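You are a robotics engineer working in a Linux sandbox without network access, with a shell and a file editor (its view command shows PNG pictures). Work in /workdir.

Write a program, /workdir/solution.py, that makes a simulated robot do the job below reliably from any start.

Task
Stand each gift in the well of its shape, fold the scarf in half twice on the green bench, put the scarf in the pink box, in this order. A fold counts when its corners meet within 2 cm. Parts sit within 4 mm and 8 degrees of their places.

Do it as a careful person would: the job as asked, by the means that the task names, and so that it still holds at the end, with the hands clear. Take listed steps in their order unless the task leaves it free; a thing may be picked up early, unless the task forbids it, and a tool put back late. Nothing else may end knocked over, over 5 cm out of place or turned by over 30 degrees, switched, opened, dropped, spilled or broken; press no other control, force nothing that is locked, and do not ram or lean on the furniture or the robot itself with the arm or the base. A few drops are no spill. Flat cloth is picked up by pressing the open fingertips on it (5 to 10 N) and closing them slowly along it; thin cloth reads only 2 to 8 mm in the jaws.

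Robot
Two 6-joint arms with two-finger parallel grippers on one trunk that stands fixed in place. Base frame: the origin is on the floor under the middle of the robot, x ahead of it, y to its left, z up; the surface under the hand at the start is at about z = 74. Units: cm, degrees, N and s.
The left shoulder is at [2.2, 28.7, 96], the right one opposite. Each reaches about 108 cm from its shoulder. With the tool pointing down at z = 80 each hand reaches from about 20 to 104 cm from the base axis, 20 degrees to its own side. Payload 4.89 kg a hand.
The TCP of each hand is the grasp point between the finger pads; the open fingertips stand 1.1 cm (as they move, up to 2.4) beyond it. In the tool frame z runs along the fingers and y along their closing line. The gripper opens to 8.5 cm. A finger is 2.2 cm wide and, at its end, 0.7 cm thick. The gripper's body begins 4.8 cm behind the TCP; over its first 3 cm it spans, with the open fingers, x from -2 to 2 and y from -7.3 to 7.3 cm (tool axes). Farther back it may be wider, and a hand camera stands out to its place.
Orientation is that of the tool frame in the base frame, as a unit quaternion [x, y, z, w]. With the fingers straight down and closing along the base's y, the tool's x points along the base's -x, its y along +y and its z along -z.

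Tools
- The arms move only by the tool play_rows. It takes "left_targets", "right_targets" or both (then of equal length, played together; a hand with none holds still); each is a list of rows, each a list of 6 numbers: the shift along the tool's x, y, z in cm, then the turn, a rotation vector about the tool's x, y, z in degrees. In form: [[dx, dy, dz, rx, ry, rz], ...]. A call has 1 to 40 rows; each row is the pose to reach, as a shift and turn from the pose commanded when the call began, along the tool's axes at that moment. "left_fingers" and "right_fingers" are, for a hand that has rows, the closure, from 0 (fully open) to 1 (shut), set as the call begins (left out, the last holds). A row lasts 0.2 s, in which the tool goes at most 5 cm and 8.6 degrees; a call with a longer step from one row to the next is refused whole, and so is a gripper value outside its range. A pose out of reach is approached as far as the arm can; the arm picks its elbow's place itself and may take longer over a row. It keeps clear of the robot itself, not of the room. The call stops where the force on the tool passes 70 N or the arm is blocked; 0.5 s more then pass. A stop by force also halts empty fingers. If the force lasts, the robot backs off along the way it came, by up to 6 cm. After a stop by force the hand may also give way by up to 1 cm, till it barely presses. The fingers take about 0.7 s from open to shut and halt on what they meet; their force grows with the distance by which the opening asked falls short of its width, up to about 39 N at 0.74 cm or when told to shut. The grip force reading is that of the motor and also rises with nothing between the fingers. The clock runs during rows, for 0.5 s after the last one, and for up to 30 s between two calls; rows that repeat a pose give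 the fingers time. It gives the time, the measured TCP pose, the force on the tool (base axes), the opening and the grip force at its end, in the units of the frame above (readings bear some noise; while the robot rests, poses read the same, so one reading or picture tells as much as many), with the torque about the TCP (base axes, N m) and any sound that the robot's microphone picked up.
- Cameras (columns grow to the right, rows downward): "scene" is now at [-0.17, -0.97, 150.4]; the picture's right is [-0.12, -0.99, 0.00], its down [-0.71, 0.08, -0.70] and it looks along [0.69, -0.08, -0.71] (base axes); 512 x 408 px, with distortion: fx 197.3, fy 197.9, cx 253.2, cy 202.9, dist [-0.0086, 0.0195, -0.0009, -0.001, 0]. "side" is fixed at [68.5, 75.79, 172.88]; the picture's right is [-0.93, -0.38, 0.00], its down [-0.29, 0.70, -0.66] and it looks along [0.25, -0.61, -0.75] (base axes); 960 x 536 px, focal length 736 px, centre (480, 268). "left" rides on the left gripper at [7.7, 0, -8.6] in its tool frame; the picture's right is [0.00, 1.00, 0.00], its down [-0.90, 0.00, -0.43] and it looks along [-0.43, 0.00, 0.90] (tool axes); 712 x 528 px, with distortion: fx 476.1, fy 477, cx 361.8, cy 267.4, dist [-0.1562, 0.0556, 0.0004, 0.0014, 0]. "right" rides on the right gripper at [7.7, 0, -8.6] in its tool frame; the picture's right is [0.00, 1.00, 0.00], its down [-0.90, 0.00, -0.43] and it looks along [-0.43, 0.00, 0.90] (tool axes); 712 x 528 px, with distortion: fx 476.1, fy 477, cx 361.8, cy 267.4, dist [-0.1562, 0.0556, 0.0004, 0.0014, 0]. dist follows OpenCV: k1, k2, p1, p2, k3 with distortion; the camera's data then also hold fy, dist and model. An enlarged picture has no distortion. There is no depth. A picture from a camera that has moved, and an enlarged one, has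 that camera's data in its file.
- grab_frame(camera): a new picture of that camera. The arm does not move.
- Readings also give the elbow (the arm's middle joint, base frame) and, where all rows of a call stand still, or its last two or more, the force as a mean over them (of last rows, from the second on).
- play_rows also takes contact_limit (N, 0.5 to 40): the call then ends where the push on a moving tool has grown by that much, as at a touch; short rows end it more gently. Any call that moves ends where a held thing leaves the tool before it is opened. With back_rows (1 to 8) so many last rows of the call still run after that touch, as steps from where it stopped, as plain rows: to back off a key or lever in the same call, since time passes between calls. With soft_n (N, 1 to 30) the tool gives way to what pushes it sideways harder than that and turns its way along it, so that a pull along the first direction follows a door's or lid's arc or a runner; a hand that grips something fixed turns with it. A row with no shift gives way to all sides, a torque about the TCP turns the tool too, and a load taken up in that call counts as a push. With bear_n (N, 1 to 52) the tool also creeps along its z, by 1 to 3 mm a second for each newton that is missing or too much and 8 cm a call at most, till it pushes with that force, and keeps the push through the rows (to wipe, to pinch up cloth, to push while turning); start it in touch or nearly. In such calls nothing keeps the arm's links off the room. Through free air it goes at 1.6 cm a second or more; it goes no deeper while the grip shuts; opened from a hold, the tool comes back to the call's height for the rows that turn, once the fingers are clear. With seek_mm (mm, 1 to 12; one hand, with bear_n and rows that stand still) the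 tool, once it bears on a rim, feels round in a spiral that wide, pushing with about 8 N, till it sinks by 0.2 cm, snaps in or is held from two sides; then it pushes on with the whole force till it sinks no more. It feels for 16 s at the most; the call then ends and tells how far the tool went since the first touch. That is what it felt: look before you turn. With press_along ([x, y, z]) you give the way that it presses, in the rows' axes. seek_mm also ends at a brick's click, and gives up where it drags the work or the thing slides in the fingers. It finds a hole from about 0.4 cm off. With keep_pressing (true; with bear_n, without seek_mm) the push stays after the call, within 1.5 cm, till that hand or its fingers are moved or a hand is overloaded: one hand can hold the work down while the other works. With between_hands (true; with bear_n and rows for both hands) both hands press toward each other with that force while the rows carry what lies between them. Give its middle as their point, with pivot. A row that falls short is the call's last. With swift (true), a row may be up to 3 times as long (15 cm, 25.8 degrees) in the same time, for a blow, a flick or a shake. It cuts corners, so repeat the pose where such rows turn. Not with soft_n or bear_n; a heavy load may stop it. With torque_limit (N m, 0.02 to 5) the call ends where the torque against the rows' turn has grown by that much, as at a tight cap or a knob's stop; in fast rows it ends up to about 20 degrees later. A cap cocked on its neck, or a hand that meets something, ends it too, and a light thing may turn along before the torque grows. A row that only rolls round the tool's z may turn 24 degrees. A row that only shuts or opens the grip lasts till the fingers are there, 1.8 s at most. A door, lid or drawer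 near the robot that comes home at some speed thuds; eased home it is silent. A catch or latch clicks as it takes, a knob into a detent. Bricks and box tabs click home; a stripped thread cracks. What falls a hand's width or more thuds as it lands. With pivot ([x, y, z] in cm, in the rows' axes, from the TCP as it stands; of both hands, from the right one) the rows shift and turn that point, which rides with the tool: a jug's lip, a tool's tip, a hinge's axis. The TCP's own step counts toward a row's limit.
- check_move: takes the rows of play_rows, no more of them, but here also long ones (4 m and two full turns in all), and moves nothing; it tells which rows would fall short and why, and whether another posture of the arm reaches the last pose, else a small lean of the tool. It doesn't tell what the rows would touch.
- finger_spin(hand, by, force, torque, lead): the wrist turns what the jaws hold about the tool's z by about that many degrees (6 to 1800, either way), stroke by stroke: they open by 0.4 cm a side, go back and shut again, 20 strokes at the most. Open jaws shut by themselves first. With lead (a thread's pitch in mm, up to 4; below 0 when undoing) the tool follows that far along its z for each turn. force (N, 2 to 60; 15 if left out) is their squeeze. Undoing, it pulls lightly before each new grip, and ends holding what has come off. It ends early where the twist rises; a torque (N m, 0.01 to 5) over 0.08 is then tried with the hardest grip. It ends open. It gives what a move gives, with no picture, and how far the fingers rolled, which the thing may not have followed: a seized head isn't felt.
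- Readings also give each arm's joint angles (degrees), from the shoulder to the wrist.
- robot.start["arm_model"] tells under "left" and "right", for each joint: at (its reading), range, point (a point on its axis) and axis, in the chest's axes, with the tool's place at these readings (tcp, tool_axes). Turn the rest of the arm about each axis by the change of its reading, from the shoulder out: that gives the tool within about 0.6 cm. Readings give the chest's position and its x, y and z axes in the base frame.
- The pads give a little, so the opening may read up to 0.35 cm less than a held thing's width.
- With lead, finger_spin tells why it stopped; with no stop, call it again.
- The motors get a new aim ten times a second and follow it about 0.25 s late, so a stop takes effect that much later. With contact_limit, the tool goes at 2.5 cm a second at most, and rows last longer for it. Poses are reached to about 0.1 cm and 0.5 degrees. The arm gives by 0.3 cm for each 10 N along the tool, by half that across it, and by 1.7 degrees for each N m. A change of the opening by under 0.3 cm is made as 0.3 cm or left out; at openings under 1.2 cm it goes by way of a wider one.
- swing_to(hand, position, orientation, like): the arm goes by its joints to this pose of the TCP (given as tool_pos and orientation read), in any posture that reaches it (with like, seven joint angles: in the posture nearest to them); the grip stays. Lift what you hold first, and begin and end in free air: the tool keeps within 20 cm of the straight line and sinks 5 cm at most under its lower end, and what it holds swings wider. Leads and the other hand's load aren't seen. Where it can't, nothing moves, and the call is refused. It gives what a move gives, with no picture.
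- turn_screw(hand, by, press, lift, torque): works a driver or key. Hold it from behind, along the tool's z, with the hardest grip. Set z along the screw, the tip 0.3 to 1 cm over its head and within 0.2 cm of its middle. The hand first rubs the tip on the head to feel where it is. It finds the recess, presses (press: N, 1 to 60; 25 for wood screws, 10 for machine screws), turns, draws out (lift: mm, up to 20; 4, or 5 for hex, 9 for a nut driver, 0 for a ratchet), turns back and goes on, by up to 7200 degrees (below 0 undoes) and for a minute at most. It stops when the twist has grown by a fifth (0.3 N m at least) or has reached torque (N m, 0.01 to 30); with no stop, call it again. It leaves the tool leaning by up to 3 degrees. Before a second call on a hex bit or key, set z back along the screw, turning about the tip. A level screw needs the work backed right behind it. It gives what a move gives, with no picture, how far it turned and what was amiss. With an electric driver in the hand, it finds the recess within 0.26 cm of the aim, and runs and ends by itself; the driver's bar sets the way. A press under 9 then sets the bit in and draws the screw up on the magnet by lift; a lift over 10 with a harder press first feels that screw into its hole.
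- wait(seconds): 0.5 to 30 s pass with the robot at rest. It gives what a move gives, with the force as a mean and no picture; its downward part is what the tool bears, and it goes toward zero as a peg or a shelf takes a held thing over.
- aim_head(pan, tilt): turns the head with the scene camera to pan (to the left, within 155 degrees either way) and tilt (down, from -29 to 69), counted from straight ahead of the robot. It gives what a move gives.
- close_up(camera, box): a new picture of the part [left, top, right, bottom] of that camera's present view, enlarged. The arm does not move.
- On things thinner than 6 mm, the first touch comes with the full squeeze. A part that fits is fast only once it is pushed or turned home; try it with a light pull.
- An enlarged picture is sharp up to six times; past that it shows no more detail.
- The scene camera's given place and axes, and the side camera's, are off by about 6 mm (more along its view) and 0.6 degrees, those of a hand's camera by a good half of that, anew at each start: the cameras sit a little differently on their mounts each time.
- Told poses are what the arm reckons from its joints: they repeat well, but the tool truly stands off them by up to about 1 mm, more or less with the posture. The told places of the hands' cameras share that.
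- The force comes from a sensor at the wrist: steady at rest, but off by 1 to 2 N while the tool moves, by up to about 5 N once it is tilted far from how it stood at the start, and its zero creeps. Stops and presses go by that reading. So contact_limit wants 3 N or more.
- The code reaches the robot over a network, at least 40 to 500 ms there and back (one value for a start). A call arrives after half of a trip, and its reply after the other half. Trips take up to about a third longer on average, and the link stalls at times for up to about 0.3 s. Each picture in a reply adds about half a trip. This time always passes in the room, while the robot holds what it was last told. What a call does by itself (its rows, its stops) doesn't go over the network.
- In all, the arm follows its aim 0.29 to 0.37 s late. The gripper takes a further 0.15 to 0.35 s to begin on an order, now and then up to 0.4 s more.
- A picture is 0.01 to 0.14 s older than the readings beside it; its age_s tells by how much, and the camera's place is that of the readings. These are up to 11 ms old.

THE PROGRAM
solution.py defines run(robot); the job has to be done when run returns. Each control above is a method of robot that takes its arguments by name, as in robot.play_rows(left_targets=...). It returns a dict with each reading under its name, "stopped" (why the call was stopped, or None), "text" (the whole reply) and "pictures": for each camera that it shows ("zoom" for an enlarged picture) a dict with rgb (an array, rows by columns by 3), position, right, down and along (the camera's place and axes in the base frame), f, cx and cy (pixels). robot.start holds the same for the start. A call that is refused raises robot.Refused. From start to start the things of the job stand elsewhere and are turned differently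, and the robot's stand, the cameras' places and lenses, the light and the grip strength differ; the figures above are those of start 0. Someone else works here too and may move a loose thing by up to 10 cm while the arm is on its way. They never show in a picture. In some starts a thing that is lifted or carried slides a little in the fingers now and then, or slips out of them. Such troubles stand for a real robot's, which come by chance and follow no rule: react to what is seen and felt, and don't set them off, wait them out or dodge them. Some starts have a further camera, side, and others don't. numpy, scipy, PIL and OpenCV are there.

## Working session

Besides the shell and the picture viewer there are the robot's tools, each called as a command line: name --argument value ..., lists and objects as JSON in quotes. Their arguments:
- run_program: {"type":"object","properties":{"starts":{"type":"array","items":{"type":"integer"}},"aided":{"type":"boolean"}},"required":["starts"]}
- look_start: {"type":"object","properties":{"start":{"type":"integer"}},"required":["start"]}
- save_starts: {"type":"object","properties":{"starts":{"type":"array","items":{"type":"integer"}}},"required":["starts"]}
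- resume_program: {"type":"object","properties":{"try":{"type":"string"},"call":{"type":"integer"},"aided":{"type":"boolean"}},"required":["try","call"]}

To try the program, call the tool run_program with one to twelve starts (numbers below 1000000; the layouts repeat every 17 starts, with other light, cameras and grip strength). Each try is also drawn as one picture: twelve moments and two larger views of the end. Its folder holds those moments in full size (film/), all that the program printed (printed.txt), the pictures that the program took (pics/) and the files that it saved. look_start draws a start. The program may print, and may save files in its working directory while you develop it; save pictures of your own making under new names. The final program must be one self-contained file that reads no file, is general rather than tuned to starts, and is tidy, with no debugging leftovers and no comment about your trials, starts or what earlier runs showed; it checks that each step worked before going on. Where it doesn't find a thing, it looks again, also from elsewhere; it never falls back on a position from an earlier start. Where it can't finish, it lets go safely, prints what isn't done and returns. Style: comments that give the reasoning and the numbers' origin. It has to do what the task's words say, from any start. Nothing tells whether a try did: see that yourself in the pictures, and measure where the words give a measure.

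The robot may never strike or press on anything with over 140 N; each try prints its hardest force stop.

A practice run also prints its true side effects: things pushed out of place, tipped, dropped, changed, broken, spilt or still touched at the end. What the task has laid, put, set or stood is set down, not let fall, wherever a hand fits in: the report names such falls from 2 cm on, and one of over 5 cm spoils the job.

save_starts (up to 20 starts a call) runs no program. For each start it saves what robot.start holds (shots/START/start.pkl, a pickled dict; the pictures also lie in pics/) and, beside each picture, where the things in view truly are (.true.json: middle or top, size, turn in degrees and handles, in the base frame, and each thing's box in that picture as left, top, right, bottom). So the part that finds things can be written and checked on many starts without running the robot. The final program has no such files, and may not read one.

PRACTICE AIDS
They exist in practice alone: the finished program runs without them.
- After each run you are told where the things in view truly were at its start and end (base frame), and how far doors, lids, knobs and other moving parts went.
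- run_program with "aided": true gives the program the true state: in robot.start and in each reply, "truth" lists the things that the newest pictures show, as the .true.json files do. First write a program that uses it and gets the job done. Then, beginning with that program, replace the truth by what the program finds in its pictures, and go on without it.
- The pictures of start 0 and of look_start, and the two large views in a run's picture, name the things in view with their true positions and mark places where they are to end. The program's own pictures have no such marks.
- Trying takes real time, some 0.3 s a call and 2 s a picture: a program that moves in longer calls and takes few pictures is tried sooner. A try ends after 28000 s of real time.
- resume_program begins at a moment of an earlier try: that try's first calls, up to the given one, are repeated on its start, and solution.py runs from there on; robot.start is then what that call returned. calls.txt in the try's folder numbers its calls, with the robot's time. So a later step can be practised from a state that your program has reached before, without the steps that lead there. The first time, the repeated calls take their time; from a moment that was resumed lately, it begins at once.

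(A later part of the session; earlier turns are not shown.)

```bash
cd /workdir; cat -n src/e_place.py
```

```text
     1	
     2	
     3	# ---------------------------------------------------------------- step 1: the gifts go into their wells
     4	
     5	HAND = "right"
     6	LEVEL_WAYS = np.array([[1.0, 0, 0], [0, 1.0, 0]])
     7	SURE = 0.42         # edge support; from near, a gift gets 0.5 or more and any other gift's shape under 0.4
     8	LOOKOUTS = [(x, y, 0) for x, y in ((-13, 8), (-8, -30), (-17, -12), (6, -34), (-10, 34), (-10, -55), (18, -20), (14, 30))]
     9	LEANS = (-60, 30)   # beyond these the wrist or the camera would meet the bench
    10	
    11	
    12	class GiftPlacer:
    13	    def __init__(self, station):
    14	        self.station, self.arms = station, station.arms
    15	        self.loose = {}             # gift: where it was last seen
    16	        self.colours = {}           # gift: how it looks in this light
    17	        self.seated = []
    18	
    19	    def well(self, gift):
    20	        return self.station.box * Pose([*WELLS[gift.name][0], WELL_FLOOR])
    21	
    22	    def stands(self):
    23	        return {**self.loose, **{gift: self.well(gift) for gift in self.seated}}
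    24	
    25	    def obstacles(self, but):
    26	        """Points on the box's rim and on the other gifts."""
    27	        box = self.station.box
    28	        points = [box.apply(along_outline(rectangle(*np.subtract(BOX_SIZE, wall)), BOX_RIM, 0.5)[0]) for wall in (0, 0.5)]
    29	        return np.vstack(points + [pose.apply(gift.hull) for gift, pose in self.stands().items() if gift is not but])
    30	
    31	    # ---- finding
    32	
    33	    def sightings(self, view, around):
    34	        """Tries each gift that is still out at each odd spot of the bench in this picture: (score, gift, pose, view)."""
    35	        bench_tint, box = self.station.bench_tint(view), self.station.box
    36	
    37	        def by_box(point):
    38	            return (np.abs(box.inv().apply(point)[:2]) < np.array(BOX_SIZE) / 2 + 0.9).all()
    39	
    40	        for spot in itertools.filterfalse(by_box, odd_spots(view, plan_grid(around + 2 * UP, (22, 32), 0.25))):
    41	            for gift in GIFTS:
    42	                if gift not in self.seated:
    43	                    pose, support = fit_gift(view, gift, Pose(spot).at_height(box.p[2]), 1.5 * LEVEL_WAYS, UP, gift.period / 2)
    44	                    score = support - 0.5 * max(0, tint_error(view, gift, pose, bench_tint) - 0.1)
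    45	                    if score > SURE and not by_box(pose.p):
    46	                        yield score, gift, pose, view
    47	
    48	    def search(self):
    49	        """Looks over the bench, from one place after another, till every gift is accounted for."""
    50	        known, found = dict(self.loose), []
    51	        for place in self.station.box.apply(LOOKOUTS):
    52	            if len(self.stands()) == len(GIFTS):
    53	                return
    54	            with contextlib.suppress(Trouble):          # a place out of reach is left out
    55	                found += self.sightings(self.station.look_at(place + [4, 0, 0], 36, 20), place)
    56	            self.loose = dict(known)
    57	            for _, gift, pose, view in sorted(found, key=lambda sighting: -sighting[0]):
    58	                if gift not in self.loose and all(np.linalg.norm(pose.p - other.p) > 2.5 for other in self.loose.values()):
    59	                    self.loose[gift], self.colours[gift] = pose, colours_of(view, gift, pose)
    60	                    if len(known) + len(self.seated): note("  found", gift.name, pose.p, round(_, 2), err(gift, pose))
    61	
    62	    def locate(self, gift, near):
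    63	        """Finds a gift that has fallen or been moved, however it lies: first near this point, then round about."""
    64	        others = np.array([pose.p for pose in self.stands().values()]).reshape(-1, 3)
    65	        for shift in ((0, 0), (-14, 0), (0, -18), (0, 18), (12, 0)):
    66	            point = np.array([*(near[:2] + shift), self.station.level + 2.5])
    67	            with contextlib.suppress(Trouble):
    68	                for _ in range(2):      # once more if it is at the edge of the pictures
    69	                    views, looked_at = self.station.look_round(point), point
    70	                    grid = np.vstack([plan_grid(np.array([*point[:2], self.station.level + z]), (13, 15), 0.4).reshape(-1, 3)
    71	                                      for z in np.arange(1.0, 4.5, 0.4)])
    72	                    grid = grid[cdist(grid[:, :2], others[:, :2]).min(1, initial=np.inf) > 2.0]
    73	                    point, score = best_blob(views, self.colours[gift], grid)
    74	                    if np.linalg.norm(point - looked_at) < 6:
    75	                        break
    76	                pose, support = fit_stray(views, gift, point)
    77	                note("  stray", gift.name, round(float(score), 2), round(support, 2), pose.p, round(pose.tilt), err(gift, pose))
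    78	                if min(score, support) > 0.38 and score + support > 0.86:       # the gift itself gets 0.93 or more in all
    79	                    return pose
    80	        raise Trouble(f"the {gift.name} is lost")
    81	
    82	    # ---- planning
    83	
    84	    def grip_poses(self, gift, stand, width, ways, lean, spare, obstacles):
    85	        """The hand's poses round a gift that stands there, roomiest first: (room, pose)."""
    86	        tips = stand.p + (gift.grip_height + 1.1 * np.sin(np.radians(lean))) * UP       # a finger is 2.2 cm wide
    87	        poses = [tips_at(tips, fingers_down(wrap(stand.yaw + way - 90, 180), lean), width) for way in ways]
    88	        rated = [(min(hand_clearance(pose, width + spare, obstacles), 0.8), pose) for pose in poses]
    89	        return sorted(rated, key=lambda entry: abs(wrap(entry[1].yaw - 180)) / 1000 - entry[0])
    90	
    91	    def grips(self, gift):
    92	        """The ways to take a gift to its well, best first: (merit, width, pose at the bench, pose at the well)."""
    93	        obstacles, options = self.obstacles(gift), []
    94	        for rank, (width, ways) in enumerate(gift.grips):
    95	            for lean in (0, 16):        # leaning, the hand reaches 4 cm farther
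    96	                room, pick = self.grip_poses(gift, self.loose[gift], width, ways, lean, 1.4, obstacles)[0]
    97	                for room_there, put in self.grip_poses(gift, self.well(gift), width, ways, lean, 0.8, obstacles)[:3]:
    98	                    options.append((min(room, room_there + 0.3, 0.6) - 0.35 * rank - 0.005 * lean, width, pick, put))
    99	        return sorted(options, key=lambda option: -option[0])
   100	
   101	    def best_grip(self, gift):
   102	        for _, width, pick, put in self.grips(gift):
   103	            if self.arms.reaches(HAND, [put + [2, 0, 6]]) and self.arms.reaches(HAND, [pick + [1, 0, 6]]):
   104	                return width, pick, put
   105	        raise Trouble(f"the {gift.name} or its well is out of reach")
   106	
   107	    def route(self, gift, start, goal):
   108	        """The foot's way from start to goal: as low as things allow, so that a gift that slips has not far to fall."""
   109	        box, level = self.station.box, self.station.level
   110	        lid = box.apply(plan_grid(BOX_RIM * UP, np.array(BOX_SIZE) / 2 - 1, 2.0).reshape(-1, 3))
   111	        obstacles = np.vstack([self.obstacles(gift), lid])
   112	        shares = np.linspace(0, 1, max(3, int(np.linalg.norm(goal - start) / 1.2)))[:, None]
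   113	        routes = []
   114	        for bulge in (0, 3, -3, 6, -6, 10, -10):
   115	            way = start + shares * (goal - start) + bulge * np.sin(np.pi * shares) * unit(np.cross(goal - start, UP))
   116	            # The gift and the fingers round it take up 3.8 cm to each side; 1.3 cm leaves room for a slide in the jaws.
   117	            over = obstacles[:, 2] + 1.3 - np.maximum(cdist(way[:, :2], obstacles[:, :2]) - 3.8, 0)
   118	            way[:, 2] = np.maximum(over.max(1), level + 1.5)
   119	            if way[:, 0].min() > min(start[0], goal[0]) - 0.5:          # never out toward the bench's edge
   120	                routes.append((way[:, 2].mean() + way[:, 2].max() + 0.05 * abs(bulge), way))
   121	        return min(routes, key=lambda route: route[0])[1]
   122	
   123	    # ---- handling
   124	
   125	    def approach(self, gift):
   126	        """Hovers over the gift and makes sure of its place. Returns the grip."""
   127	        for _ in range(3):
   128	            width, pick, put = self.best_grip(gift)
   129	            self.station.travel(HAND, pick.at_height(self.station.level + 10), width + 1.4)
   130	            view, was = self.station.look(), self.loose.pop(gift)
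   131	            pose, support = fit_gift(view, gift, was, 1.5 * LEVEL_WAYS, UP, gift.period / 2)
   132	            note("  hover", gift.name, round(support, 2), pose.p - was.p, err(gift, pose))
   133	            if support < SURE:
   134	                raise Trouble(f"the {gift.name} is not where it was seen")
   135	            self.loose[gift], self.colours[gift] = pose, colours_of(view, gift, pose)
   136	            if np.linalg.norm(pose.p - was.p) < 0.8:
   137	                break
   138	        return self.best_grip(gift)
   139	
   140	    def pick_up(self, gift, width, pick):
   141	        """Grips the gift. Returns its pose in the hand, as the camera sees it."""
   142	        self.arms.go({HAND: [pick.at_height(self.arms.pose(HAND).p[2])] * 2}, opening=width + 1.4)
   143	        stand = self.loose.pop(gift)
   144	        if self.arms.move({HAND: [pick]}, step=1, contact_limit=6):
   145	            raise Trouble(f"the fingers met something on their way round the {gift.name}")
   146	        self.arms.settle(HAND, pick)
   147	        self.arms.set_jaws([HAND], width - 1.2)         # 0.74 cm short of its width gives the full grip
   148	        view = self.station.look()
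   149	        hand = self.station.hand_in(view)
   150	        # The jaws centre and square it better than the camera could tell; only its place along them is left to see.
   151	        held = pick.inv() * stand
   152	        pose, support = fit_gift(view, gift, (hand * held).at_height(stand.p[2]), [0.8 * heading(hand.yaw)], UP, 0)
   153	        held = hand.inv() * pose
   154	        note("  grip", self.arms.opening(HAND), round(support, 2), held.p, err(gift, pose))
   155	        if not -0.4 < self.arms.opening(HAND) - width < 0.25:
   156	            raise Trouble(f"the jaws do not read the width of the {gift.name}")
   157	        return held
   158	
   159	    def carry(self, gift, held, put):
   160	        """Takes the gift to over the place where it stands when the hand is at `put`."""
   161	        here = self.arms.pose(HAND)
   162	        way = self.route(gift, (here * held).p, (put * held).p)
   163	        twist = (put.r * here.r.inv()).as_rotvec()
   164	        poses = []
   165	        for point, share in zip(way, np.linspace(0, 1, len(way))):
   166	            rotation = Rotation.from_rotvec(twist * share) * here.r
   167	            poses.append(Pose(point - rotation.apply(held.p), rotation))
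   168	        self.arms.go({HAND: poses[:1] * 3 + poses + poses[-1:] * 2}, step=2)
   169	
   170	    def slid(self, gift, held):
   171	        """The gift's pose in the hand now; one that slides does so downward, as its weight pulls it."""
   172	        view = self.station.look()
   173	        hand = self.station.hand_in(view)
   174	        pose, support = fit_gift(view, gift, hand * held + -0.6 * UP, [0.9 * UP], UP, 0)
   175	        drop = (hand * held).p[2] - pose.p[2]
   176	        note("  slid", round(drop, 2), round(support, 2), err(gift, pose))
   177	        return hand.inv() * pose if drop > 0.2 else held
   178	
   179	    def lower_into(self, put):
   180	        """Lowers the gift; if it lands on the rim, 1 cm high, tries again a little to each side. Tells if it went in."""
   181	        ahead, aside = heading(put.yaw), heading(put.yaw + 90)
   182	        for x, y in ((0, 0), (0.13, 0), (-0.13, 0), (0, 0.12), (0, -0.12), (0.28, 0), (-0.28, 0), (0.45, 0), (-0.45, 0)):
   183	            aim = put + (x * ahead + y * aside)
   184	            above = aim + 1.5 * UP
   185	            self.arms.go({HAND: [self.arms.pose(HAND).at_height(above.p[2]), above, above]}, step=1)
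   186	            self.arms.settle(HAND, above)
   187	            stopped = self.arms.move({HAND: [aim + -0.8 * UP]}, step=0.2, contact_limit=4)
   188	            note("  in", x, y, bool(stopped), self.arms.pose(HAND).p - put.p, self.arms.now["right_wrist_force"])
   189	            if "left the tool" in (stopped or ""):
   190	                raise Trouble("a gift slipped out over its well")
   191	            if self.arms.pose(HAND).p[2] < put.p[2] + 0.5:
   192	                return True
   193	        return False
   194	
   195	    def let_go(self):
   196	        """Opens the jaws a little and draws them straight up."""
   197	        self.arms.set_jaws([HAND], min(self.arms.opening(HAND) + 0.8, FULL_OPENING))
   198	        here = self.arms.pose(HAND)
   199	        top = here.at_height(max(here.p[2], self.station.level + 10.5))
   200	        self.arms.move({HAND: [here + 1.5 * UP, top, top, top]}, step=2)
   201	
   202	    def set_down(self):
   203	        """Lowers whatever the jaws still hold till it rests on something, and lets go."""
   204	        if self.arms.grips_gift(HAND):
   205	            self.arms.move({HAND: [self.arms.pose(HAND).at_height(self.station.level + 1)]}, step=0.4, contact_limit=4)
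   206	        self.let_go()
   207	
   208	    def sits_in_well(self, view, gift):
   209	        """On the rim it would stand 1 cm higher, which the slanting camera sees as a shift of half that."""
   210	        well = self.well(gift)
   211	        pose, support = fit_gift(view, gift.in_well(), well, LEVEL_WAYS, UP, 20 if gift.period else 0)
   212	        note("  sits", gift.name, round(support, 2), pose.p - well.p, round(pose.yaw - well.yaw, 1), err(gift, pose))
   213	        return support > SURE - 0.05 and np.linalg.norm(pose.p - well.p) < 0.35
   214	
   215	    def place(self, gift):
   216	        width, pick, put = self.approach(gift)
   217	        note(gift.name, "t", self.arms.now["clock"], width, round(wrap(pick.yaw - 180)), round(wrap(put.yaw - 180)))
   218	        held = self.pick_up(gift, width, pick)
   219	        well, yaw = self.well(gift), (put * held).yaw
   220	        well = Pose(well.p, turn("z", yaw - (wrap(yaw - well.yaw, gift.period) if gift.period else 0)))
   221	        self.carry(gift, held, well * held.inv())
   222	        held = self.slid(gift, held)
   223	        if not self.lower_into(well * held.inv()):
   224	            self.carry(gift, held, self.arms.pose(HAND) + (self.free_spots(gift)[0] - (self.arms.pose(HAND) * held).p))
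   225	            raise Trouble(f"the {gift.name} did not go into its well")
   226	        self.let_go()
   227	        if not self.sits_in_well(self.station.look(), gift):
   228	            raise Trouble(f"the {gift.name} does not sit in its well")
   229	        self.seated.append(gift)
   230	
   231	    # ---- when a gift has fallen
   232	
   233	    def free_spots(self, gift):
   234	        """Places on the bench 8 cm from the box, before it and at the wells' end; the roomiest first."""
   235	        box = self.station.box
   236	        spots = along_outline(rectangle(*np.add(BOX_SIZE, 16)), 0, 3)[0]
   237	        spots = box.apply(spots[(spots[:, 0] < 0) & (spots[:, 1] < 8)])
   238	        room = cdist(spots[:, :2], self.obstacles(gift)[:, :2]).min(1)
   239	        return spots[np.argsort(np.linalg.norm(spots - box.apply([-20, -26, 0]), axis=1) / 30 - np.minimum(room, 8))]
   240	
   241	    def regrips(self, gift, pose):
   242	        """The ways to take a gift that lies so and to turn it toward upright, by leaning the hand one way, then the other.
   243	
   244	        Each is (merit, width, the hand's pose, its lean for setting the gift down).
   245	        """
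   246	        axis, middle, obstacles = pose.r.apply(UP), pose.apply(gift.middle), self.obstacles(gift)
   247	        for yaw, lean in itertools.product(range(-90, 91, 15), range(LEANS[0], LEANS[1] + 1, 15)):
   248	            closing, rotation = heading(yaw + 90), fingers_down(yaw, lean)
   249	            width, askew = np.ptp(pose.apply(gift.hull) @ closing), abs(axis @ closing)
   250	            tips = rotation.apply([[x, y * (width / 2 + 1.1), 0] for x in (-1.1, 1.1) for y in (-1, 1)])
   251	            depths = [middle + depth * rotation.apply(UP) for depth in (0.9, 0.6, 0.3, 0.0, -0.3)]
   252	            depths = [point for point in depths if ((point + tips)[:, 2] > self.station.ground(point + tips) + 0.2).all()]
   253	            if 0.35 < askew < 0.94 or not depths:       # the jaws square it only from within 20 degrees
   254	                continue
   255	            pick = tips_at(depths[0], rotation, width)
   256	            merit = (4 * min(hand_clearance(pick, width + 1.4, obstacles), 0.4) - abs(lean) / 300
   257	                     - min(abs(width - size) for size, _ in gift.grips) * (askew < 0.5) - 0.05 * width)
   258	            if askew > 0.5:             # held by its ends it can only be taken to where there is more room
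   259	                yield merit - 1.3, width, pick, lean
   260	                continue
   261	            tilt = np.degrees(np.arctan2(-axis @ heading(yaw), axis[2]))
   262	            for rest, loss in ((0, 0), (90, 1), (-90, 1)):
   263	                needed = lean + wrap(rest - tilt)
   264	                if abs(needed - np.clip(needed, *LEANS)) < 8:       # it rights itself from so much
   265	                    yield merit - loss - askew - abs(needed) / 300, width, pick, np.clip(needed, *LEANS)
   266	
   267	    def plan_turn(self, gift, pose):
   268	        """The best regrip that the arm can reach, with the hand's pose for setting the gift down on a free spot."""
   269	        obstacles, spots, high = self.obstacles(gift), self.free_spots(gift), self.station.level + 12.5
   270	        for _, width, pick, lean in sorted(self.regrips(gift, pose), key=lambda regrip: -regrip[0])[:40]:
   271	            if not self.arms.reaches(HAND, [pick.at_height(high), pick]):
   272	                continue
   273	            held, puts = pick.inv() * pose, []
   274	            for spot, yaw in itertools.product(spots[:3], range(-90, 91, 45)):
   275	                turned = Pose(r=fingers_down(yaw, lean)) * held
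   276	                under = [*turned.apply(gift.middle)[:2], turned.apply(gift.hull)[:, 2].min()]
   277	                put = Pose(spot - under, fingers_down(yaw, lean))
   278	                if hand_clearance(put, width + 0.8, obstacles) > 0.8:
   279	                    # One that is left lying had best point its top at the robot, for the next turn.
   280	                    puts.append((turned.r.apply(UP)[0] + abs(yaw) / 500, put))
   281	            for _, put in sorted(puts, key=lambda entry: entry[0]):
   282	                if self.arms.reaches(HAND, [pick.at_height(high), put.at_height(high), put]):
   283	                    note("  turn", round(width, 1), round(wrap(pick.yaw - 180)), round(180 - pick.tilt), "->", put.p, round(wrap(put.yaw - 180)), round(lean))
   284	                    return width, pick, put, high
   285	        raise Trouble(f"the fallen {gift.name} cannot be reached")
   286	
   287	    def turn_up(self, gift, pose):
   288	        width, pick, put, high = self.plan_turn(gift, pose)
   289	        self.station.travel(HAND, pick.at_height(high), min(width + 1.4, FULL_OPENING))
   290	        self.arms.go({HAND: [pick + 4 * UP] * 2}, step=2)
   291	        self.arms.move({HAND: [pick] * 2}, step=0.5, contact_limit=5)
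   292	        if self.arms.pose(HAND).p[2] > pick.p[2] + 0.8:
   293	            raise Trouble(f"the fingers met something on their way round the {gift.name}")
   294	        self.arms.set_jaws([HAND], 0.6)
   295	        note("  regrip", self.arms.opening(HAND), self.arms.pose(HAND).p - pick.p)
   296	        if not self.arms.grips_gift(HAND):
   297	            raise Trouble(f"the jaws missed the {gift.name}")
   298	        self.arms.go({HAND: [pick.at_height(high)] * 3 + [put.at_height(high)] * 2 + [put + 1.5 * UP] * 2}, step=2.5)
   299	        self.arms.move({HAND: [put + -1.0 * UP]}, step=0.3, contact_limit=4)
   300	        self.let_go()
   301	
   302	    def recover(self, gift, near):
   303	        """Finds the gift again and, unless it stands, stands it up; one that is upside down takes two turns."""
   304	        for _ in range(6):
   305	            pose = self.locate(gift, near)
   306	            if pose.tilt < 12:
   307	                foot = pose.apply(gift.middle) - gift.middle
   308	                levels = self.station.level + np.array([0, BOX_FLOOR, WELL_FLOOR, INSERT_TOP])
   309	                levels = levels[1:] if self.station.ground(foot) > self.station.level else levels[:1]
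   310	                self.loose[gift] = Pose(foot, turn("z", pose.yaw)).at_height(levels[np.abs(levels - foot[2]).argmin()])
   311	                return
   312	            try:
   313	                self.turn_up(gift, pose)
   314	                near = self.arms.pose(HAND).p
   315	            except Trouble as trouble:
   316	                note("TROUBLE", trouble)
   317	                near = self.arms.pose(HAND).p if np.linalg.norm(self.arms.pose(HAND).p[:2] - near[:2]) < 40 else near
   318	                self.set_down()
   319	        raise Trouble(f"the {gift.name} could not be stood up again")
   320	
   321	    # ---- the whole step
   322	
   323	    def unseated(self):
   324	        """The gifts that no longer show in their wells from any side."""
   325	        views = self.station.look_round(self.station.box.apply(INSERT))
   326	        return [gift for gift in self.seated if not any([self.sits_in_well(view, gift) for view in views])]
   327	
   328	    def run(self):
   329	        for _ in range(len(GIFTS) + 8):
   330	            self.search()
   331	            if self.loose:
   332	                # The list's order puts the tall ones last; one that is hemmed in waits till its neighbours are gone.
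   333	                gift = max(filter(self.loose.get, GIFTS), key=lambda gift: min(self.grips(gift)[0][0], 0.4))
   334	                try:
   335	                    self.place(gift)
   336	                    continue
   337	                except Trouble as trouble:
   338	                    note("TROUBLE", trouble)
   339	                    near = self.loose.pop(gift, self.arms.pose(HAND)).p
   340	                    self.set_down()
   341	            elif len(self.seated) < len(GIFTS):
   342	                break
   343	            else:
   344	                gift = next(iter(self.unseated()), None)
   345	                if gift is None:
   346	                    note("END", self.arms.now["clock"])
   347	                    return
   348	                self.seated.remove(gift)
   349	                near = self.well(gift).p
   350	            self.station.follow_box()
   351	            try:
   352	                self.recover(gift, near)
   353	            except Trouble as trouble:          # the next search may yet find it
   354	                note("TROUBLE", trouble)
   355	        raise Trouble("not in its well: " + ", ".join(gift.name for gift in GIFTS if gift not in self.seated))
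```

```bash
cd /workdir; cat src/f_scarf.py; cat dev/hook.py dev/g3.py dev/g9.py dev/build.sh dev/show.sh
```

```text
# ---------------------------------------------------------------- steps 2 and 3: the scarf
# A pinch from above gathers the cloth and crumples its corners. So the hem to be lifted is first slid out over the
# bench's front edge, where the jaws can take it flat, by its two faces.
# Poses are in the bench's frame: its origin is on that edge, x leads in over the bench, y to the left.

BOTH = ("left", "right")
SCARF = 36.0            # its side, measured in pictures
OVERHANG = 2.4          # so much of it stands out over the edge; it droops by 0.7 cm then, and hangs down from 4 cm on
WORK_Y = 22.5           # turned about its middle, the folded scarf sweeps 20 cm round it and has to clear the box
CELL = 0.15             # of the plan views


class Piece:
    """The scarf as it lies: the smallest rectangle round it, and its two near corners."""

    def __init__(self, points):
        (x, y), sides, angle = cv2.minAreaRect(points[:, :2].astype(np.float32))
        sides = np.add(sides, CELL)             # the points are the middles of cells
        self.depth, self.width = sides if abs(wrap(angle, 180)) < 45 else sides[::-1]
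        self.pose = Pose([x, y, 0], turn("z", wrap(angle, 90)))
        # Ripples bend the hems, so each corner is taken from the 4 cm of hem on either side of it.
        local = self.pose.inv().apply(points)
        self.corners = {}
        for hand, side in SIDE.items():
            inward = np.c_[local[:, 0] + self.depth / 2, self.width / 2 - side * local[:, 1]]
            x, y = (np.median([inward[np.abs(inward[:, 1 - axis] - at) < 0.3, axis].min(initial=9) for at in (1.8, 2.6, 3.4)])
                    for axis in (0, 1))
            self.corners[hand] = self.pose.apply([x - CELL / 2 - self.depth / 2, side * (self.width / 2 - y + CELL / 2), 0])
        across = self.corners["left"] - self.corners["right"]
        self.hem = Pose(self.corners["right"] + across / 2, turn("z", -np.degrees(np.arctan2(across[0], across[1]))))

    def measures(self, depth, width):
        """Corners that miss each other by 2 cm make a fold 1 cm too deep, or 2 cm too wide."""
        return abs(self.depth - depth) < 1.2 and abs(self.width - width) < 2.0


def jaws_ahead(hand, pitch, toe=0.0):
    """One finger over the other, pitched up from straight down; the camera is outside, the tips toed in."""
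    return turn("y", -pitch) * turn("x", -SIDE[hand] * toe) * fingers_down(-90 * SIDE[hand])


def pressing(x, y, yaw, lean=0.0):
    """The open fingertips on the cloth at this place."""
    return tips_at([x, y, 0], fingers_down(yaw, lean), FULL_OPENING)


def largest_patch(mask):
    count, labels, stats, _ = cv2.connectedComponentsWithStats(mask.astype(np.uint8))
    return labels == 1 + stats[1:, cv2.CC_STAT_AREA].argmax() if count > 1 else np.zeros(mask.shape, bool)


def border(grid, inside, shown):
    """The straight line on which `inside` begins, going down the grid's rows: a point and a direction, or None."""
    rows, columns = inside.argmax(0), np.arange(inside.shape[1])
    clear = (rows > 0) & shown[rows - 1, columns]
    if clear.sum() > len(columns) / 2:
        slope, first = theilslopes(rows[clear] - 0.5, columns[clear], method="joint")[:2]
        down, across = grid[1, 0] - grid[0, 0], grid[0, 1] - grid[0, 0]
        if np.median(np.abs(first + slope * columns - rows + 0.5)[clear]) * np.linalg.norm(down) < 0.2:
            return grid[0, 0] + first * down, unit(across + slope * down)
    return None


def frame_on(line, y):
    """The frame with its y axis on this line and its origin at this y."""
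    point, way = line
    return Pose(point + way * (y - point[1]) / way[1], turn("z", -np.degrees(np.arctan(way[0] / way[1]))))


class ScarfFolder:
    def __init__(self, station):
        self.station, self.arms = station, station.arms
        self.frame = self.find_edge()

    # ---- looking

    def plan_tints(self, view, grid):
        """The tints at these points against the bench's, and which of the points the picture shows."""
        pixels = view.project(grid)
        tints = tint(sample(view.tones, pixels)) - self.station.bench_tint(view)
        return cv2.GaussianBlur(tints.astype(np.float32), (0, 0), 1), view.shows(pixels) & (pixels[..., 1] < FINGER_ROW)

    def blue_at(self, view, grid):
        """Which of these points of the bench's frame have the scarf's tint, and which the picture shows."""
        tints, shown = self.plan_tints(view, self.frame.apply(grid.reshape(-1, 3)).reshape(grid.shape))
        return shown & (tints[..., 1] > 0.42), shown        # its border and ground have 0.8, white and pink under 0.3

    def find_edge(self):
        """The bench's frame: on the line where the green ends before the box, abreast of the box's left wall."""
        box = self.station.box
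        y = box.apply([0, BOX_SIZE[1] / 2, 0])[1]
        for ahead in (-20, -28, -14):
            place = box.p + [ahead, 8, 0]
            grid = plan_grid(place + [-5, 0, 0], (12, 16), CELL)
            tints, shown = self.plan_tints(self.station.look_at(place, 36, 0), grid)
            line = border(grid, largest_patch(shown & (np.linalg.norm(tints, axis=-1) < 0.13)), shown)
            if line:
                note("edge", frame_on(line, y).p[0] + CELL / 2, y, line[1][0] / line[1][1])
                return frame_on(line, y)
        raise Trouble("the bench's front edge was not found")

    def far_corner(self, expected):
        """From over the half-made fold: the far right corner, as a frame with its y axis along the far hem."""
        view = self.station.look()
        grids = (plan_grid(expected + [0, 7.5, 0], (4, 6), CELL / 3)[::-1],
                 plan_grid(expected + [-4.5, 0, 0], (2.5, 3.5), CELL / 3).swapaxes(0, 1))
        hem, side = (border(grid, *self.blue_at(view, grid)) for grid in grids)
        note("  far corner", expected, hem and frame_on(hem, expected[1]).p, hem and frame_on(hem, 0).yaw, side and side[0][1] + side[1][1] * (expected[0] - side[0][0]) / side[1][0])
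        if not (hem and side):
            return Pose(expected)
        return frame_on(hem, side[0][1] + side[1][1] * (expected[0] - side[0][0]) / side[1][0])

    def measure(self, near, height=0.1):
        """Looks at the scarf, from more places if need be, till all of its outline has been seen."""
        self.station.park("left")
        grid = plan_grid(np.array([30.0, 10.0, height]), (37.5, 45), CELL)
        box = self.frame.inv() * self.station.box
        known = grid[..., 1] < box.apply([0, INSERT_EDGE - 1, 0])[1]        # the gifts' colours are kept out
        blue = np.zeros(known.shape, bool)
        elsewhere = [np.array([x, y, 0.0]) for x, y in ((15, 25), (40, 25), (10, -10), (45, -10))]
        for _ in range(5):
            seen_blue, shown = self.blue_at(self.station.look_at(self.frame.apply(near + np.array([5, -5, 0])), 46, 24), grid)
            blue |= seen_blue & ~known
            known |= shown
            patch = cv2.morphologyEx(blue.astype(np.uint8), cv2.MORPH_OPEN, np.ones((3, 3)))
            patch = largest_patch(cv2.morphologyEx(patch, cv2.MORPH_CLOSE, np.ones((11, 11))))   # bridges the stripe
            unseen = (cv2.dilate(patch.astype(np.uint8), np.ones((7, 7))) > 0) & ~known
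            if patch.sum() * CELL ** 2 < 40:
                near = elsewhere.pop(0) if elsewhere else near
            elif unseen.any():
                near = np.median(grid[unseen], 0)
            else:
                piece = Piece(grid[patch])
                note("  piece", piece.pose.p[:2], round(piece.pose.yaw, 1), round(piece.depth, 2), round(piece.width, 2), "near", piece.corners["left"][:2], piece.corners["right"][:2], "views", _ + 1)
                peek(self, "true", False)
                return piece
        raise Trouble("the scarf was not found")

    # ---- sliding it over the bench

    def on_bench(self, paths):
        return {hand: [self.frame * pose for pose in path] for hand, path in paths.items()}

    def close_in(self, goals, opening):
        """Brings the hands to these poses, each from its own side, so that the arms keep clear of each other."""
        for hand in sorted(goals, reverse=True):        # the right hand first: it is still over the scarf, looking
            self.station.travel(hand, goals[hand] + [0, 10 * SIDE[hand], 0], opening)
        self.arms.go({hand: [goal] * 2 for hand, goal in goals.items()})

    def hands_off(self, hands=BOTH):
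        """Lifts the hands and parts them again."""
        shifts = {hand: ([0, 0, 3], [-1, 3 * SIDE[hand], 8], [-3, 10 * SIDE[hand], 11]) for hand in hands}
        self.arms.go({hand: [self.arms.pose(hand) + shift for shift in shifts[hand]] for hand in hands}, step=3)

    def slide(self, grips, way, spread=0.0):
        """Presses the open fingertips on the scarf and takes it along `way`, a list of its poses.

        `grips` are the hands' poses in the scarf's own frame; `spread` moves them apart to draw it smooth.
        """
        self.close_in({hand: self.frame * way[0] * grip + 10 * UP for hand, grip in grips.items()}, FULL_OPENING)
        self.arms.go(self.on_bench({hand: [way[0] * grip + 1.6 * UP] * 2 for hand, grip in grips.items()}), step=3)
        paths = {}
        for hand, grip in grips.items():
            self.arms.touch(hand, 3.0)
            grip = grip.at_height(self.arms.pose(hand).p[2] - self.frame.p[2]) + [0, SIDE[hand] * spread, 0]
            paths[hand] = [pose * grip for pose in way[1:]]
        stopped = self.arms.move(self.on_bench(paths), step=1.5, bear_n=5)
        note("  slid", stopped, [(self.arms.now[h + "_wrist_force"], self.arms.pose(h).p - (self.frame * paths[h][-1]).p) for h in paths])
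        self.hands_off()

    def line_up(self, piece, grips, spread=0.0):
        """Slides the scarf till its near corners stand out over the edge. Returns how it lies then.

        `grips(outward)` gives the hands' poses from the middle of the near hem.
        """
        goal = Pose([-OVERHANG, WORK_Y, 0])
        for attempt in range(5):
            if all(abs(corner[0] + OVERHANG) < 0.5 for corner in piece.corners.values()) and abs(piece.hem.p[1] - WORK_Y) < 2:
                if attempt or not spread:
                    return piece
            self.slide(grips(piece.hem.p[0] > -OVERHANG - 1), [piece.hem, goal], spread)
            piece = self.measure(goal.p + [piece.depth / 2, 0, 0])
        raise Trouble("the scarf could not be lined up with the bench's edge")

    def quarter_turn(self, piece, grips, xs):
        """Turns the piece clockwise till its right side hangs over the edge; its middle passes through `xs` meanwhile."""
        shares = np.linspace(0, 1, 11)
        xs = np.interp(shares, np.linspace(0, 1, len(xs) + 2), [piece.pose.p[0], *xs, piece.width / 2 - OVERHANG])
        ys = np.interp(shares, [0, 0.3], [piece.pose.p[1], WORK_Y])
        self.slide(grips, [Pose([x, y, 0], turn("z", piece.pose.yaw * (1 - share) - 90 * share))
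                           for x, y, share in zip(xs, ys, shares)])
        turned = {hand: Pose([piece.width / 2, 0, 0], turn("z", -90)) * grip for hand, grip in grips.items()}
        return self.measure(np.array([piece.width / 2, WORK_Y, 0])), lambda outward: turned

    # ---- lifting it

    def take_hem(self, spots, rotation):
        """Shuts each hand on the overhanging cloth, its fingertips at its (x, y). Tells whether all caught it.

        `rotation(hand, pitch)` is how the hand is turned; at over 56 degrees the left wrist may meet the trunk.
        """
        def at(out, z, pitch=56, limit=-0.1):
            return {hand: self.frame * tips_at([min(x - out, limit), y, z], rotation(hand, pitch)) for hand, (x, y) in spots.items()}

        def through(*stations):
            return {hand: [poses[hand] for poses in stations] for hand in spots}

        self.close_in(at(1, 14, 25), 7.25)
        self.arms.go(through(at(0.5, 3, 49), at(0.5, 3, 49)))
        # Closing, the lower finger would meet the drooping hem end on and tuck it under. So it first goes below it,
        # close to the bench, and lifts it level; then the hand draws back by as much as that finger still comes forward.
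        under, lifted, shut = at(-3, -0.6), at(-0.55, 0.6), at(0, 0.4)
        self.arms.go(through(at(0, -0.6), at(0, -0.6), under, under), step=1.5)
        self.arms.move(through(*[under] * 4), opening=2.5)
        peek(self, "under")
        self.arms.move(through(lifted, lifted), step=0.5)
        peek(self, "lifted")
        self.arms.move(through(*[shut] * 5), opening=0.0)
        note("  hem", [(self.arms.opening(h), self.arms.now[h + "_wrist_force"], self.arms.pose(h).p - shut[h].p) for h in spots])
        peek(self, "gripped")
        if all(0.06 < self.arms.opening(hand) < 1.0 for hand in spots):         # cloth reads 0.15, nothing 0
            return True
        self.arms.set_jaws(spots, 7.25)
        self.arms.go(through(at(0.5, 3, 49), at(1, 14, 25)))
        self.hands_off(spots)
        return False

    def bring_to_grip(self, piece, grips, spread, spots, rotation):
        """Lines the piece up and takes its hem at `spots(piece)`; where the jaws miss it, looks and tries again."""
        for _ in range(3):
            piece = self.line_up(piece, grips, spread)
            if self.take_hem(spots(piece), rotation):
                return spots(piece)
            piece = self.measure(piece.pose.p)
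        raise Trouble("the jaws did not catch the scarf's hem")

    def fold(self, piece, grips, spread, bite, toe):
        """Lays the near corners on the far ones. `bite` is how much of them goes into the jaws."""
        def inside_corners(piece):
            return {hand: (x + bite, y - 1.6 * SIDE[hand]) for hand, (x, y, _) in piece.corners.items()}

        spots = self.bring_to_grip(piece, grips, spread, inside_corners, lambda hand, pitch: jaws_ahead(hand, pitch, toe))
        side = spots["right"][1] - 1.6

        def follow(origin, way, step):
            paths = {hand: [origin * tips_at([x, spots[hand][1] - side, z], jaws_ahead(hand, pitch, toe)) for x, z, pitch in way]
                     for hand in BOTH}
            self.arms.go(self.on_bench(paths), step=step)

        # Drawn out taut, the scarf slides toward the robot till its middle lies some 2.3 cm in from the edge.
        out = (-12.5, 6.5, 18)          # x, z and pitch
        follow(Pose([0, side, 0]), [(-3.2, 1.2, 42), out, out], 1.5)
        far = Pose([SCARF - bite - np.hypot(*out[:2]) - 0.25, side, 0])         # the last is its sag
        # The way over leaves the cloth 3 cm of slack, so that the crease lags behind its place till the last stroke.
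        follow(far + [-SCARF / 2, 0, 0], [(-13.3, 8, 18), (-9.1, 11.6, 18), (-3.8, 13.5, 18), (2, 13.5, 16), (2, 13.5, 16)], 2)
        far = self.far_corner(far.p + 0.1 * UP).at_height(0)
        peek(self, "top", False)
        # Held closer to the bench, the corners would be bent round the fingertips and stay curled. From here the last
        # 4 cm of cloth lean over and lie down flat, as far beyond the fingertips as these are high.
        end = (-2.8, 3.1, -8)
        follow(far, [(-11.6, 11.7, 5), (-7.6, 9, 0), (-5, 6, -5), (-3.8, 4.2, -8), end, end], 2)
        peek(self, "over")
        self.arms.move({hand: [self.arms.pose(hand)] * 4 for hand in BOTH}, opening=FULL_OPENING)
        self.hands_off()
        return self.measure(np.array([11, WORK_Y, 0]))

    # ---- the three steps

    def first_fold(self):
        def grips(outward):         # cloth that is pushed ahead of the fingers ripples, so they hold its leading side
            return {hand: pressing(4.5 if outward else SCARF - 4.5, 11.5 * SIDE[hand], 0) for hand in BOTH}

        piece = self.fold(self.measure(np.array([18.0, 25.0, 0.0])), grips, 0.45, 1.2, 0)
        if not piece.measures(SCARF / 2, SCARF):
            raise Trouble("the corners of the first fold do not meet")
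        return piece

    def second_fold(self, piece):
        ends = {"left": pressing(0, 11, 0), "right": pressing(0, -13, 90)}      # at 20 cm apart the wrists would meet
        piece = self.fold(*self.quarter_turn(piece, ends, (16.3, 18.4, 18.8, 18.0)), 0, 1.35, 15)
        if not piece.measures(SCARF / 2, SCARF / 2):
            raise Trouble("the corners of the second fold do not meet")
        return piece

    def pack(self, piece):
        """Takes all four layers near their open corner and lays the scarf in the box, far corner first."""
        grips = {"left": tips_at([0, 6.0, 0], turn("x", -22) * fingers_down(-75), FULL_OPENING), "right": pressing(0, -4.4, 90, 22)}
        piece, grips = self.quarter_turn(piece, grips, (11.8, 10.6, 9.0))
        note("TURNED", self.arms.now["clock"], self.station.robot.n)
        start = self.bring_to_grip(piece, grips, 0, lambda piece: {"right": (-0.3, piece.corners["right"][1] + 3.2)},
                                   lambda hand, pitch: jaws_ahead("left", pitch))["right"]
        start = np.array([*start, 0.4])

        # Hanging from there, the scarf runs away from the fingers at 32 degrees to its side. It is bent about the
        # level line across that way, so that it neither twists nor fans out.
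        def hung(point, bend, yaw=0):
            bent = Rotation.from_rotvec(bend * heading(32 + 90), degrees=True) * jaws_ahead("left", 90)
            return tips_at(point, turn("z", yaw) * bent)

        lift = [hung(start + along * heading(32) + up * UP, bend)
                for along, up, bend in ((0.5, 4, 40), (4.5, 12, 70), (7, 19, 85), (7, 24, 85))]
        self.arms.go(self.on_bench({"right": lift}), step=2)
        peek(self, "hang")
        box, end = self.station.box, COMPARTMENT + [4.3, -6.5, 0]
        lay = [box * hung(end + along * heading(32 + 90) + up * UP, bend, 90)
               for along, up, bend in ((28, 24, 85), (26, 20, 85), (19, 16, 80), (12, 10, 75), (5, 5.2, 70))]
        last = [box * tips_at(end + shift, turn("z", 90) * jaws_ahead("left", pitch))
                for shift, pitch in (([0, 0, 2.4], 22), ([0, -1.5, 6], 20), ([0, -2, 14], 10))]
        self.arms.go({"right": lay[:2]}, step=2.5, swing=6)
        self.arms.go({"right": lay[2:] + last[:1]}, step=1.5)
        peek(self, "laid")
        self.arms.move({"right": last[:1] * 4}, opening=5)
        self.arms.go({"right": last[1:]}, step=2)
        return self.measure(self.frame.inv().apply(box.apply(COMPARTMENT)), BOX_FLOOR + 0.3)

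    def run(self):
        piece = self.first_fold()
        note("FOLD 1", self.arms.now["clock"], self.station.robot.n)
        piece = self.second_fold(piece)
        note("FOLD 2", self.arms.now["clock"], self.station.robot.n)
        self.pack(piece)
        note("DONE", self.arms.now["clock"])


# ======================= development only
import pickle as _pk, builtins as _b
_log=open('log.txt','w')
def note(*a): _b.print(*a,file=_log,flush=True)
np.set_printoptions(precision=2,suppress=True,linewidth=200)
REC=None
def err(gift,pose):
    t=REC.truth.get(gift.name)
    if not t: return ''
    e=pose.apply([0,0,gift.height/2])-t['centre']
    return 'err %s tilt %s%s'%(e,t.get('tilt'),'' if gift.name in REC.seen else ' (old)')
class Rec:
    def __init__(s,robot):
        global REC; REC=s
        s.r=robot; s.start=robot.start; s.Refused=robot.Refused; s.n=0; s.truth={t['name']:t for t in robot.start.get('truth',[]) if 'top' not in t}; s.seen={}; s.last=robot.start; s.k=0; s.job=None
    def __getattr__(s,name):
        f=getattr(s.r,name)
        def g(**kw):
            rep=f(**kw); s.n+=1
            if 'right_tool_pos' in rep and name!='check_move':
                s.last=rep
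                if rep['stopped'] and 'as much as was asked' not in rep['stopped']: note('   STOP call',s.n,rep['clock'],rep['stopped'])
                x=[l for l in rep['text'].split('\n') if 'sound' in l or 'hear' in l or 'thud' in l]
                if x: note('   SOUND',s.n,x)
            if rep.get('pictures'):
                s.seen={t['name']:t for t in rep.get('truth',[]) if 'top' not in t}
                for n,t in s.seen.items():
                    o=s.truth.get(n)
                    if o and 'centre' in t and np.linalg.norm(np.subtract(o['centre'],t['centre']))>.6 and n in WELLS and t.get('foot_top_z',[99])[0]<74.1: note('   MOVED',n,o['centre'],t['centre'],t.get('tilt'),'call',s.n,'pic',s.k)
                s.truth.update(s.seen)
                p=dict(list(rep['pictures'].values())[0]); p['rgb']=cv2.imencode('.png',p['rgb'][...,::-1])[1]
                import sys; fr=sys._getframe(1); chain=[]
                while fr and len(chain)<6: chain.append(fr.f_code.co_name); fr=fr.f_back
                j=s.job; b=getattr(j,'box',None)
                _pk.dump({'pic':p,'truth':rep.get('truth'),'call':s.n,'tag':' '.join(c for c in chain if c not in('look','look_at','run')),'last':{k:v for k,v in s.last.items() if k not in('pictures','truth','arm_model')},
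                          'mount':getattr(j,'mount',None),'bench':getattr(j,'level',None),'box':b and (b.p,b.yaw)},open('p%03d.pkl'%s.k,'wb')); s.k+=1
            return rep
        return g
def peek(F,tag,shoot=True):
    if 'truth' not in REC.start: return
    if shoot: REC.grab_frame(camera='scene')
    t=REC.seen.get('scarf')
    if not t: note('    ',tag,'not seen'); return
    c=F.frame.inv().apply(t['own_corners']); d=cdist(c,c)[np.triu_indices(4,1)]
    note('    ',tag,np.round(c,1).tolist(),'d',np.round(d,1).tolist(),'top',round(t.get('top_z',0)-F.frame.p[2],1))
def restore(robot,run):
    import glob,re
    R=Rec(robot); R.start.setdefault('truth',[]); S=Station.__new__(Station); R.job=S; S.robot=R; S.arms=Arms(R)
    d=_pk.load(open(sorted(glob.glob(f'/workdir/runs/{run}/p[0-9]*.pkl'))[-1],'rb')); S.mount=d['mount']; S.level=d['bench']; S.box=Pose(d['box'][0],turn('z',d['box'][1]))
    F=ScarfFolder.__new__(ScarfFolder); F.station=S; F.arms=S.arms
    e=[l for l in open(f'/workdir/runs/{run}/log.txt') if l.startswith('edge')][-1]; note(e.strip()); x,y,sl=map(float,e.split()[1:4]); F.frame=Pose([x-CELL/2,y,S.level],turn('z',-np.degrees(np.arctan(sl))))
    return R,S,F
def run(robot):
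    R=Rec(robot); S=Station(R); R.job=S; S.survey(); GiftPlacer(S).run()
    try: ScarfFolder(S).run()
    except Trouble as e: note('TROUBLE',e,R.n); R.grab_frame(camera='scene')
class Clumsy(GiftPlacer):
    dropped=[]
    def carry(self,gift,held,put):
        S,A,rng=self.station,self.arms,self.rng
        if gift in self.dropped: return super().carry(gift,held,put)
        self.dropped.append(gift)
        goal=self.well(gift).p+[*rng.uniform(-1,1,2)*[2.0,1.6],0]
        if rng.random()<.5: goal=S.box.apply([-12+rng.uniform(-1,1),rng.uniform(-16,0),0])
        here=A.pose(HAND); super().carry(gift,held,here+(goal-(here*held).p))
        if gift.name in('lipstick case','scent bottle','scarf ring') and rng.random()<.7:
            here=A.pose(HAND); tip=Pose([0,0,2.4]); A.go({HAND:[here*tip*Pose(r=turn('y',-30))*tip.inv()+.6*UP]*2})
        A.move({HAND:[A.pose(HAND)]*3},opening=A.opening(HAND)+1.5); note('DROP',gift.name,(A.pose(HAND)*held).p)
        raise Trouble('dropped on purpose')
def run(robot):
    R=Rec(robot); S=Station(R); R.job=S; S.survey(); P=Clumsy(S)
    P.rng=np.random.default_rng(int(abs(robot.start['right_tool_pos'][0]*1000)))
    for _ in range(2):
        try: P.run(); break
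        except Trouble as e: note('TROUBLE',e)
cd /workdir; cat src/a_core.py src/b_box.py src/c_gifts.py src/c2_stray.py src/d_station.py src/e_place.py src/f_scarf.py dev/hook.py dev/$1.py > solution.py; python3 -c "import ast;ast.parse(open('solution.py').read())"; date
cd /workdir; date; for r in runs/$1_*; do echo == $r; sed '/^edge/,$d' $r/log.txt | grep -E "TROUBLE|STOP|SOUND|END|MOVED|found" | grep -v t-shirt | cut -c1-200; sed -n '/^edge/,$p' $r/log.txt | grep -v "t-shirt\|^edge" | sed 's/np.float64//g; s/array//g' | cut -c1-200; done
```

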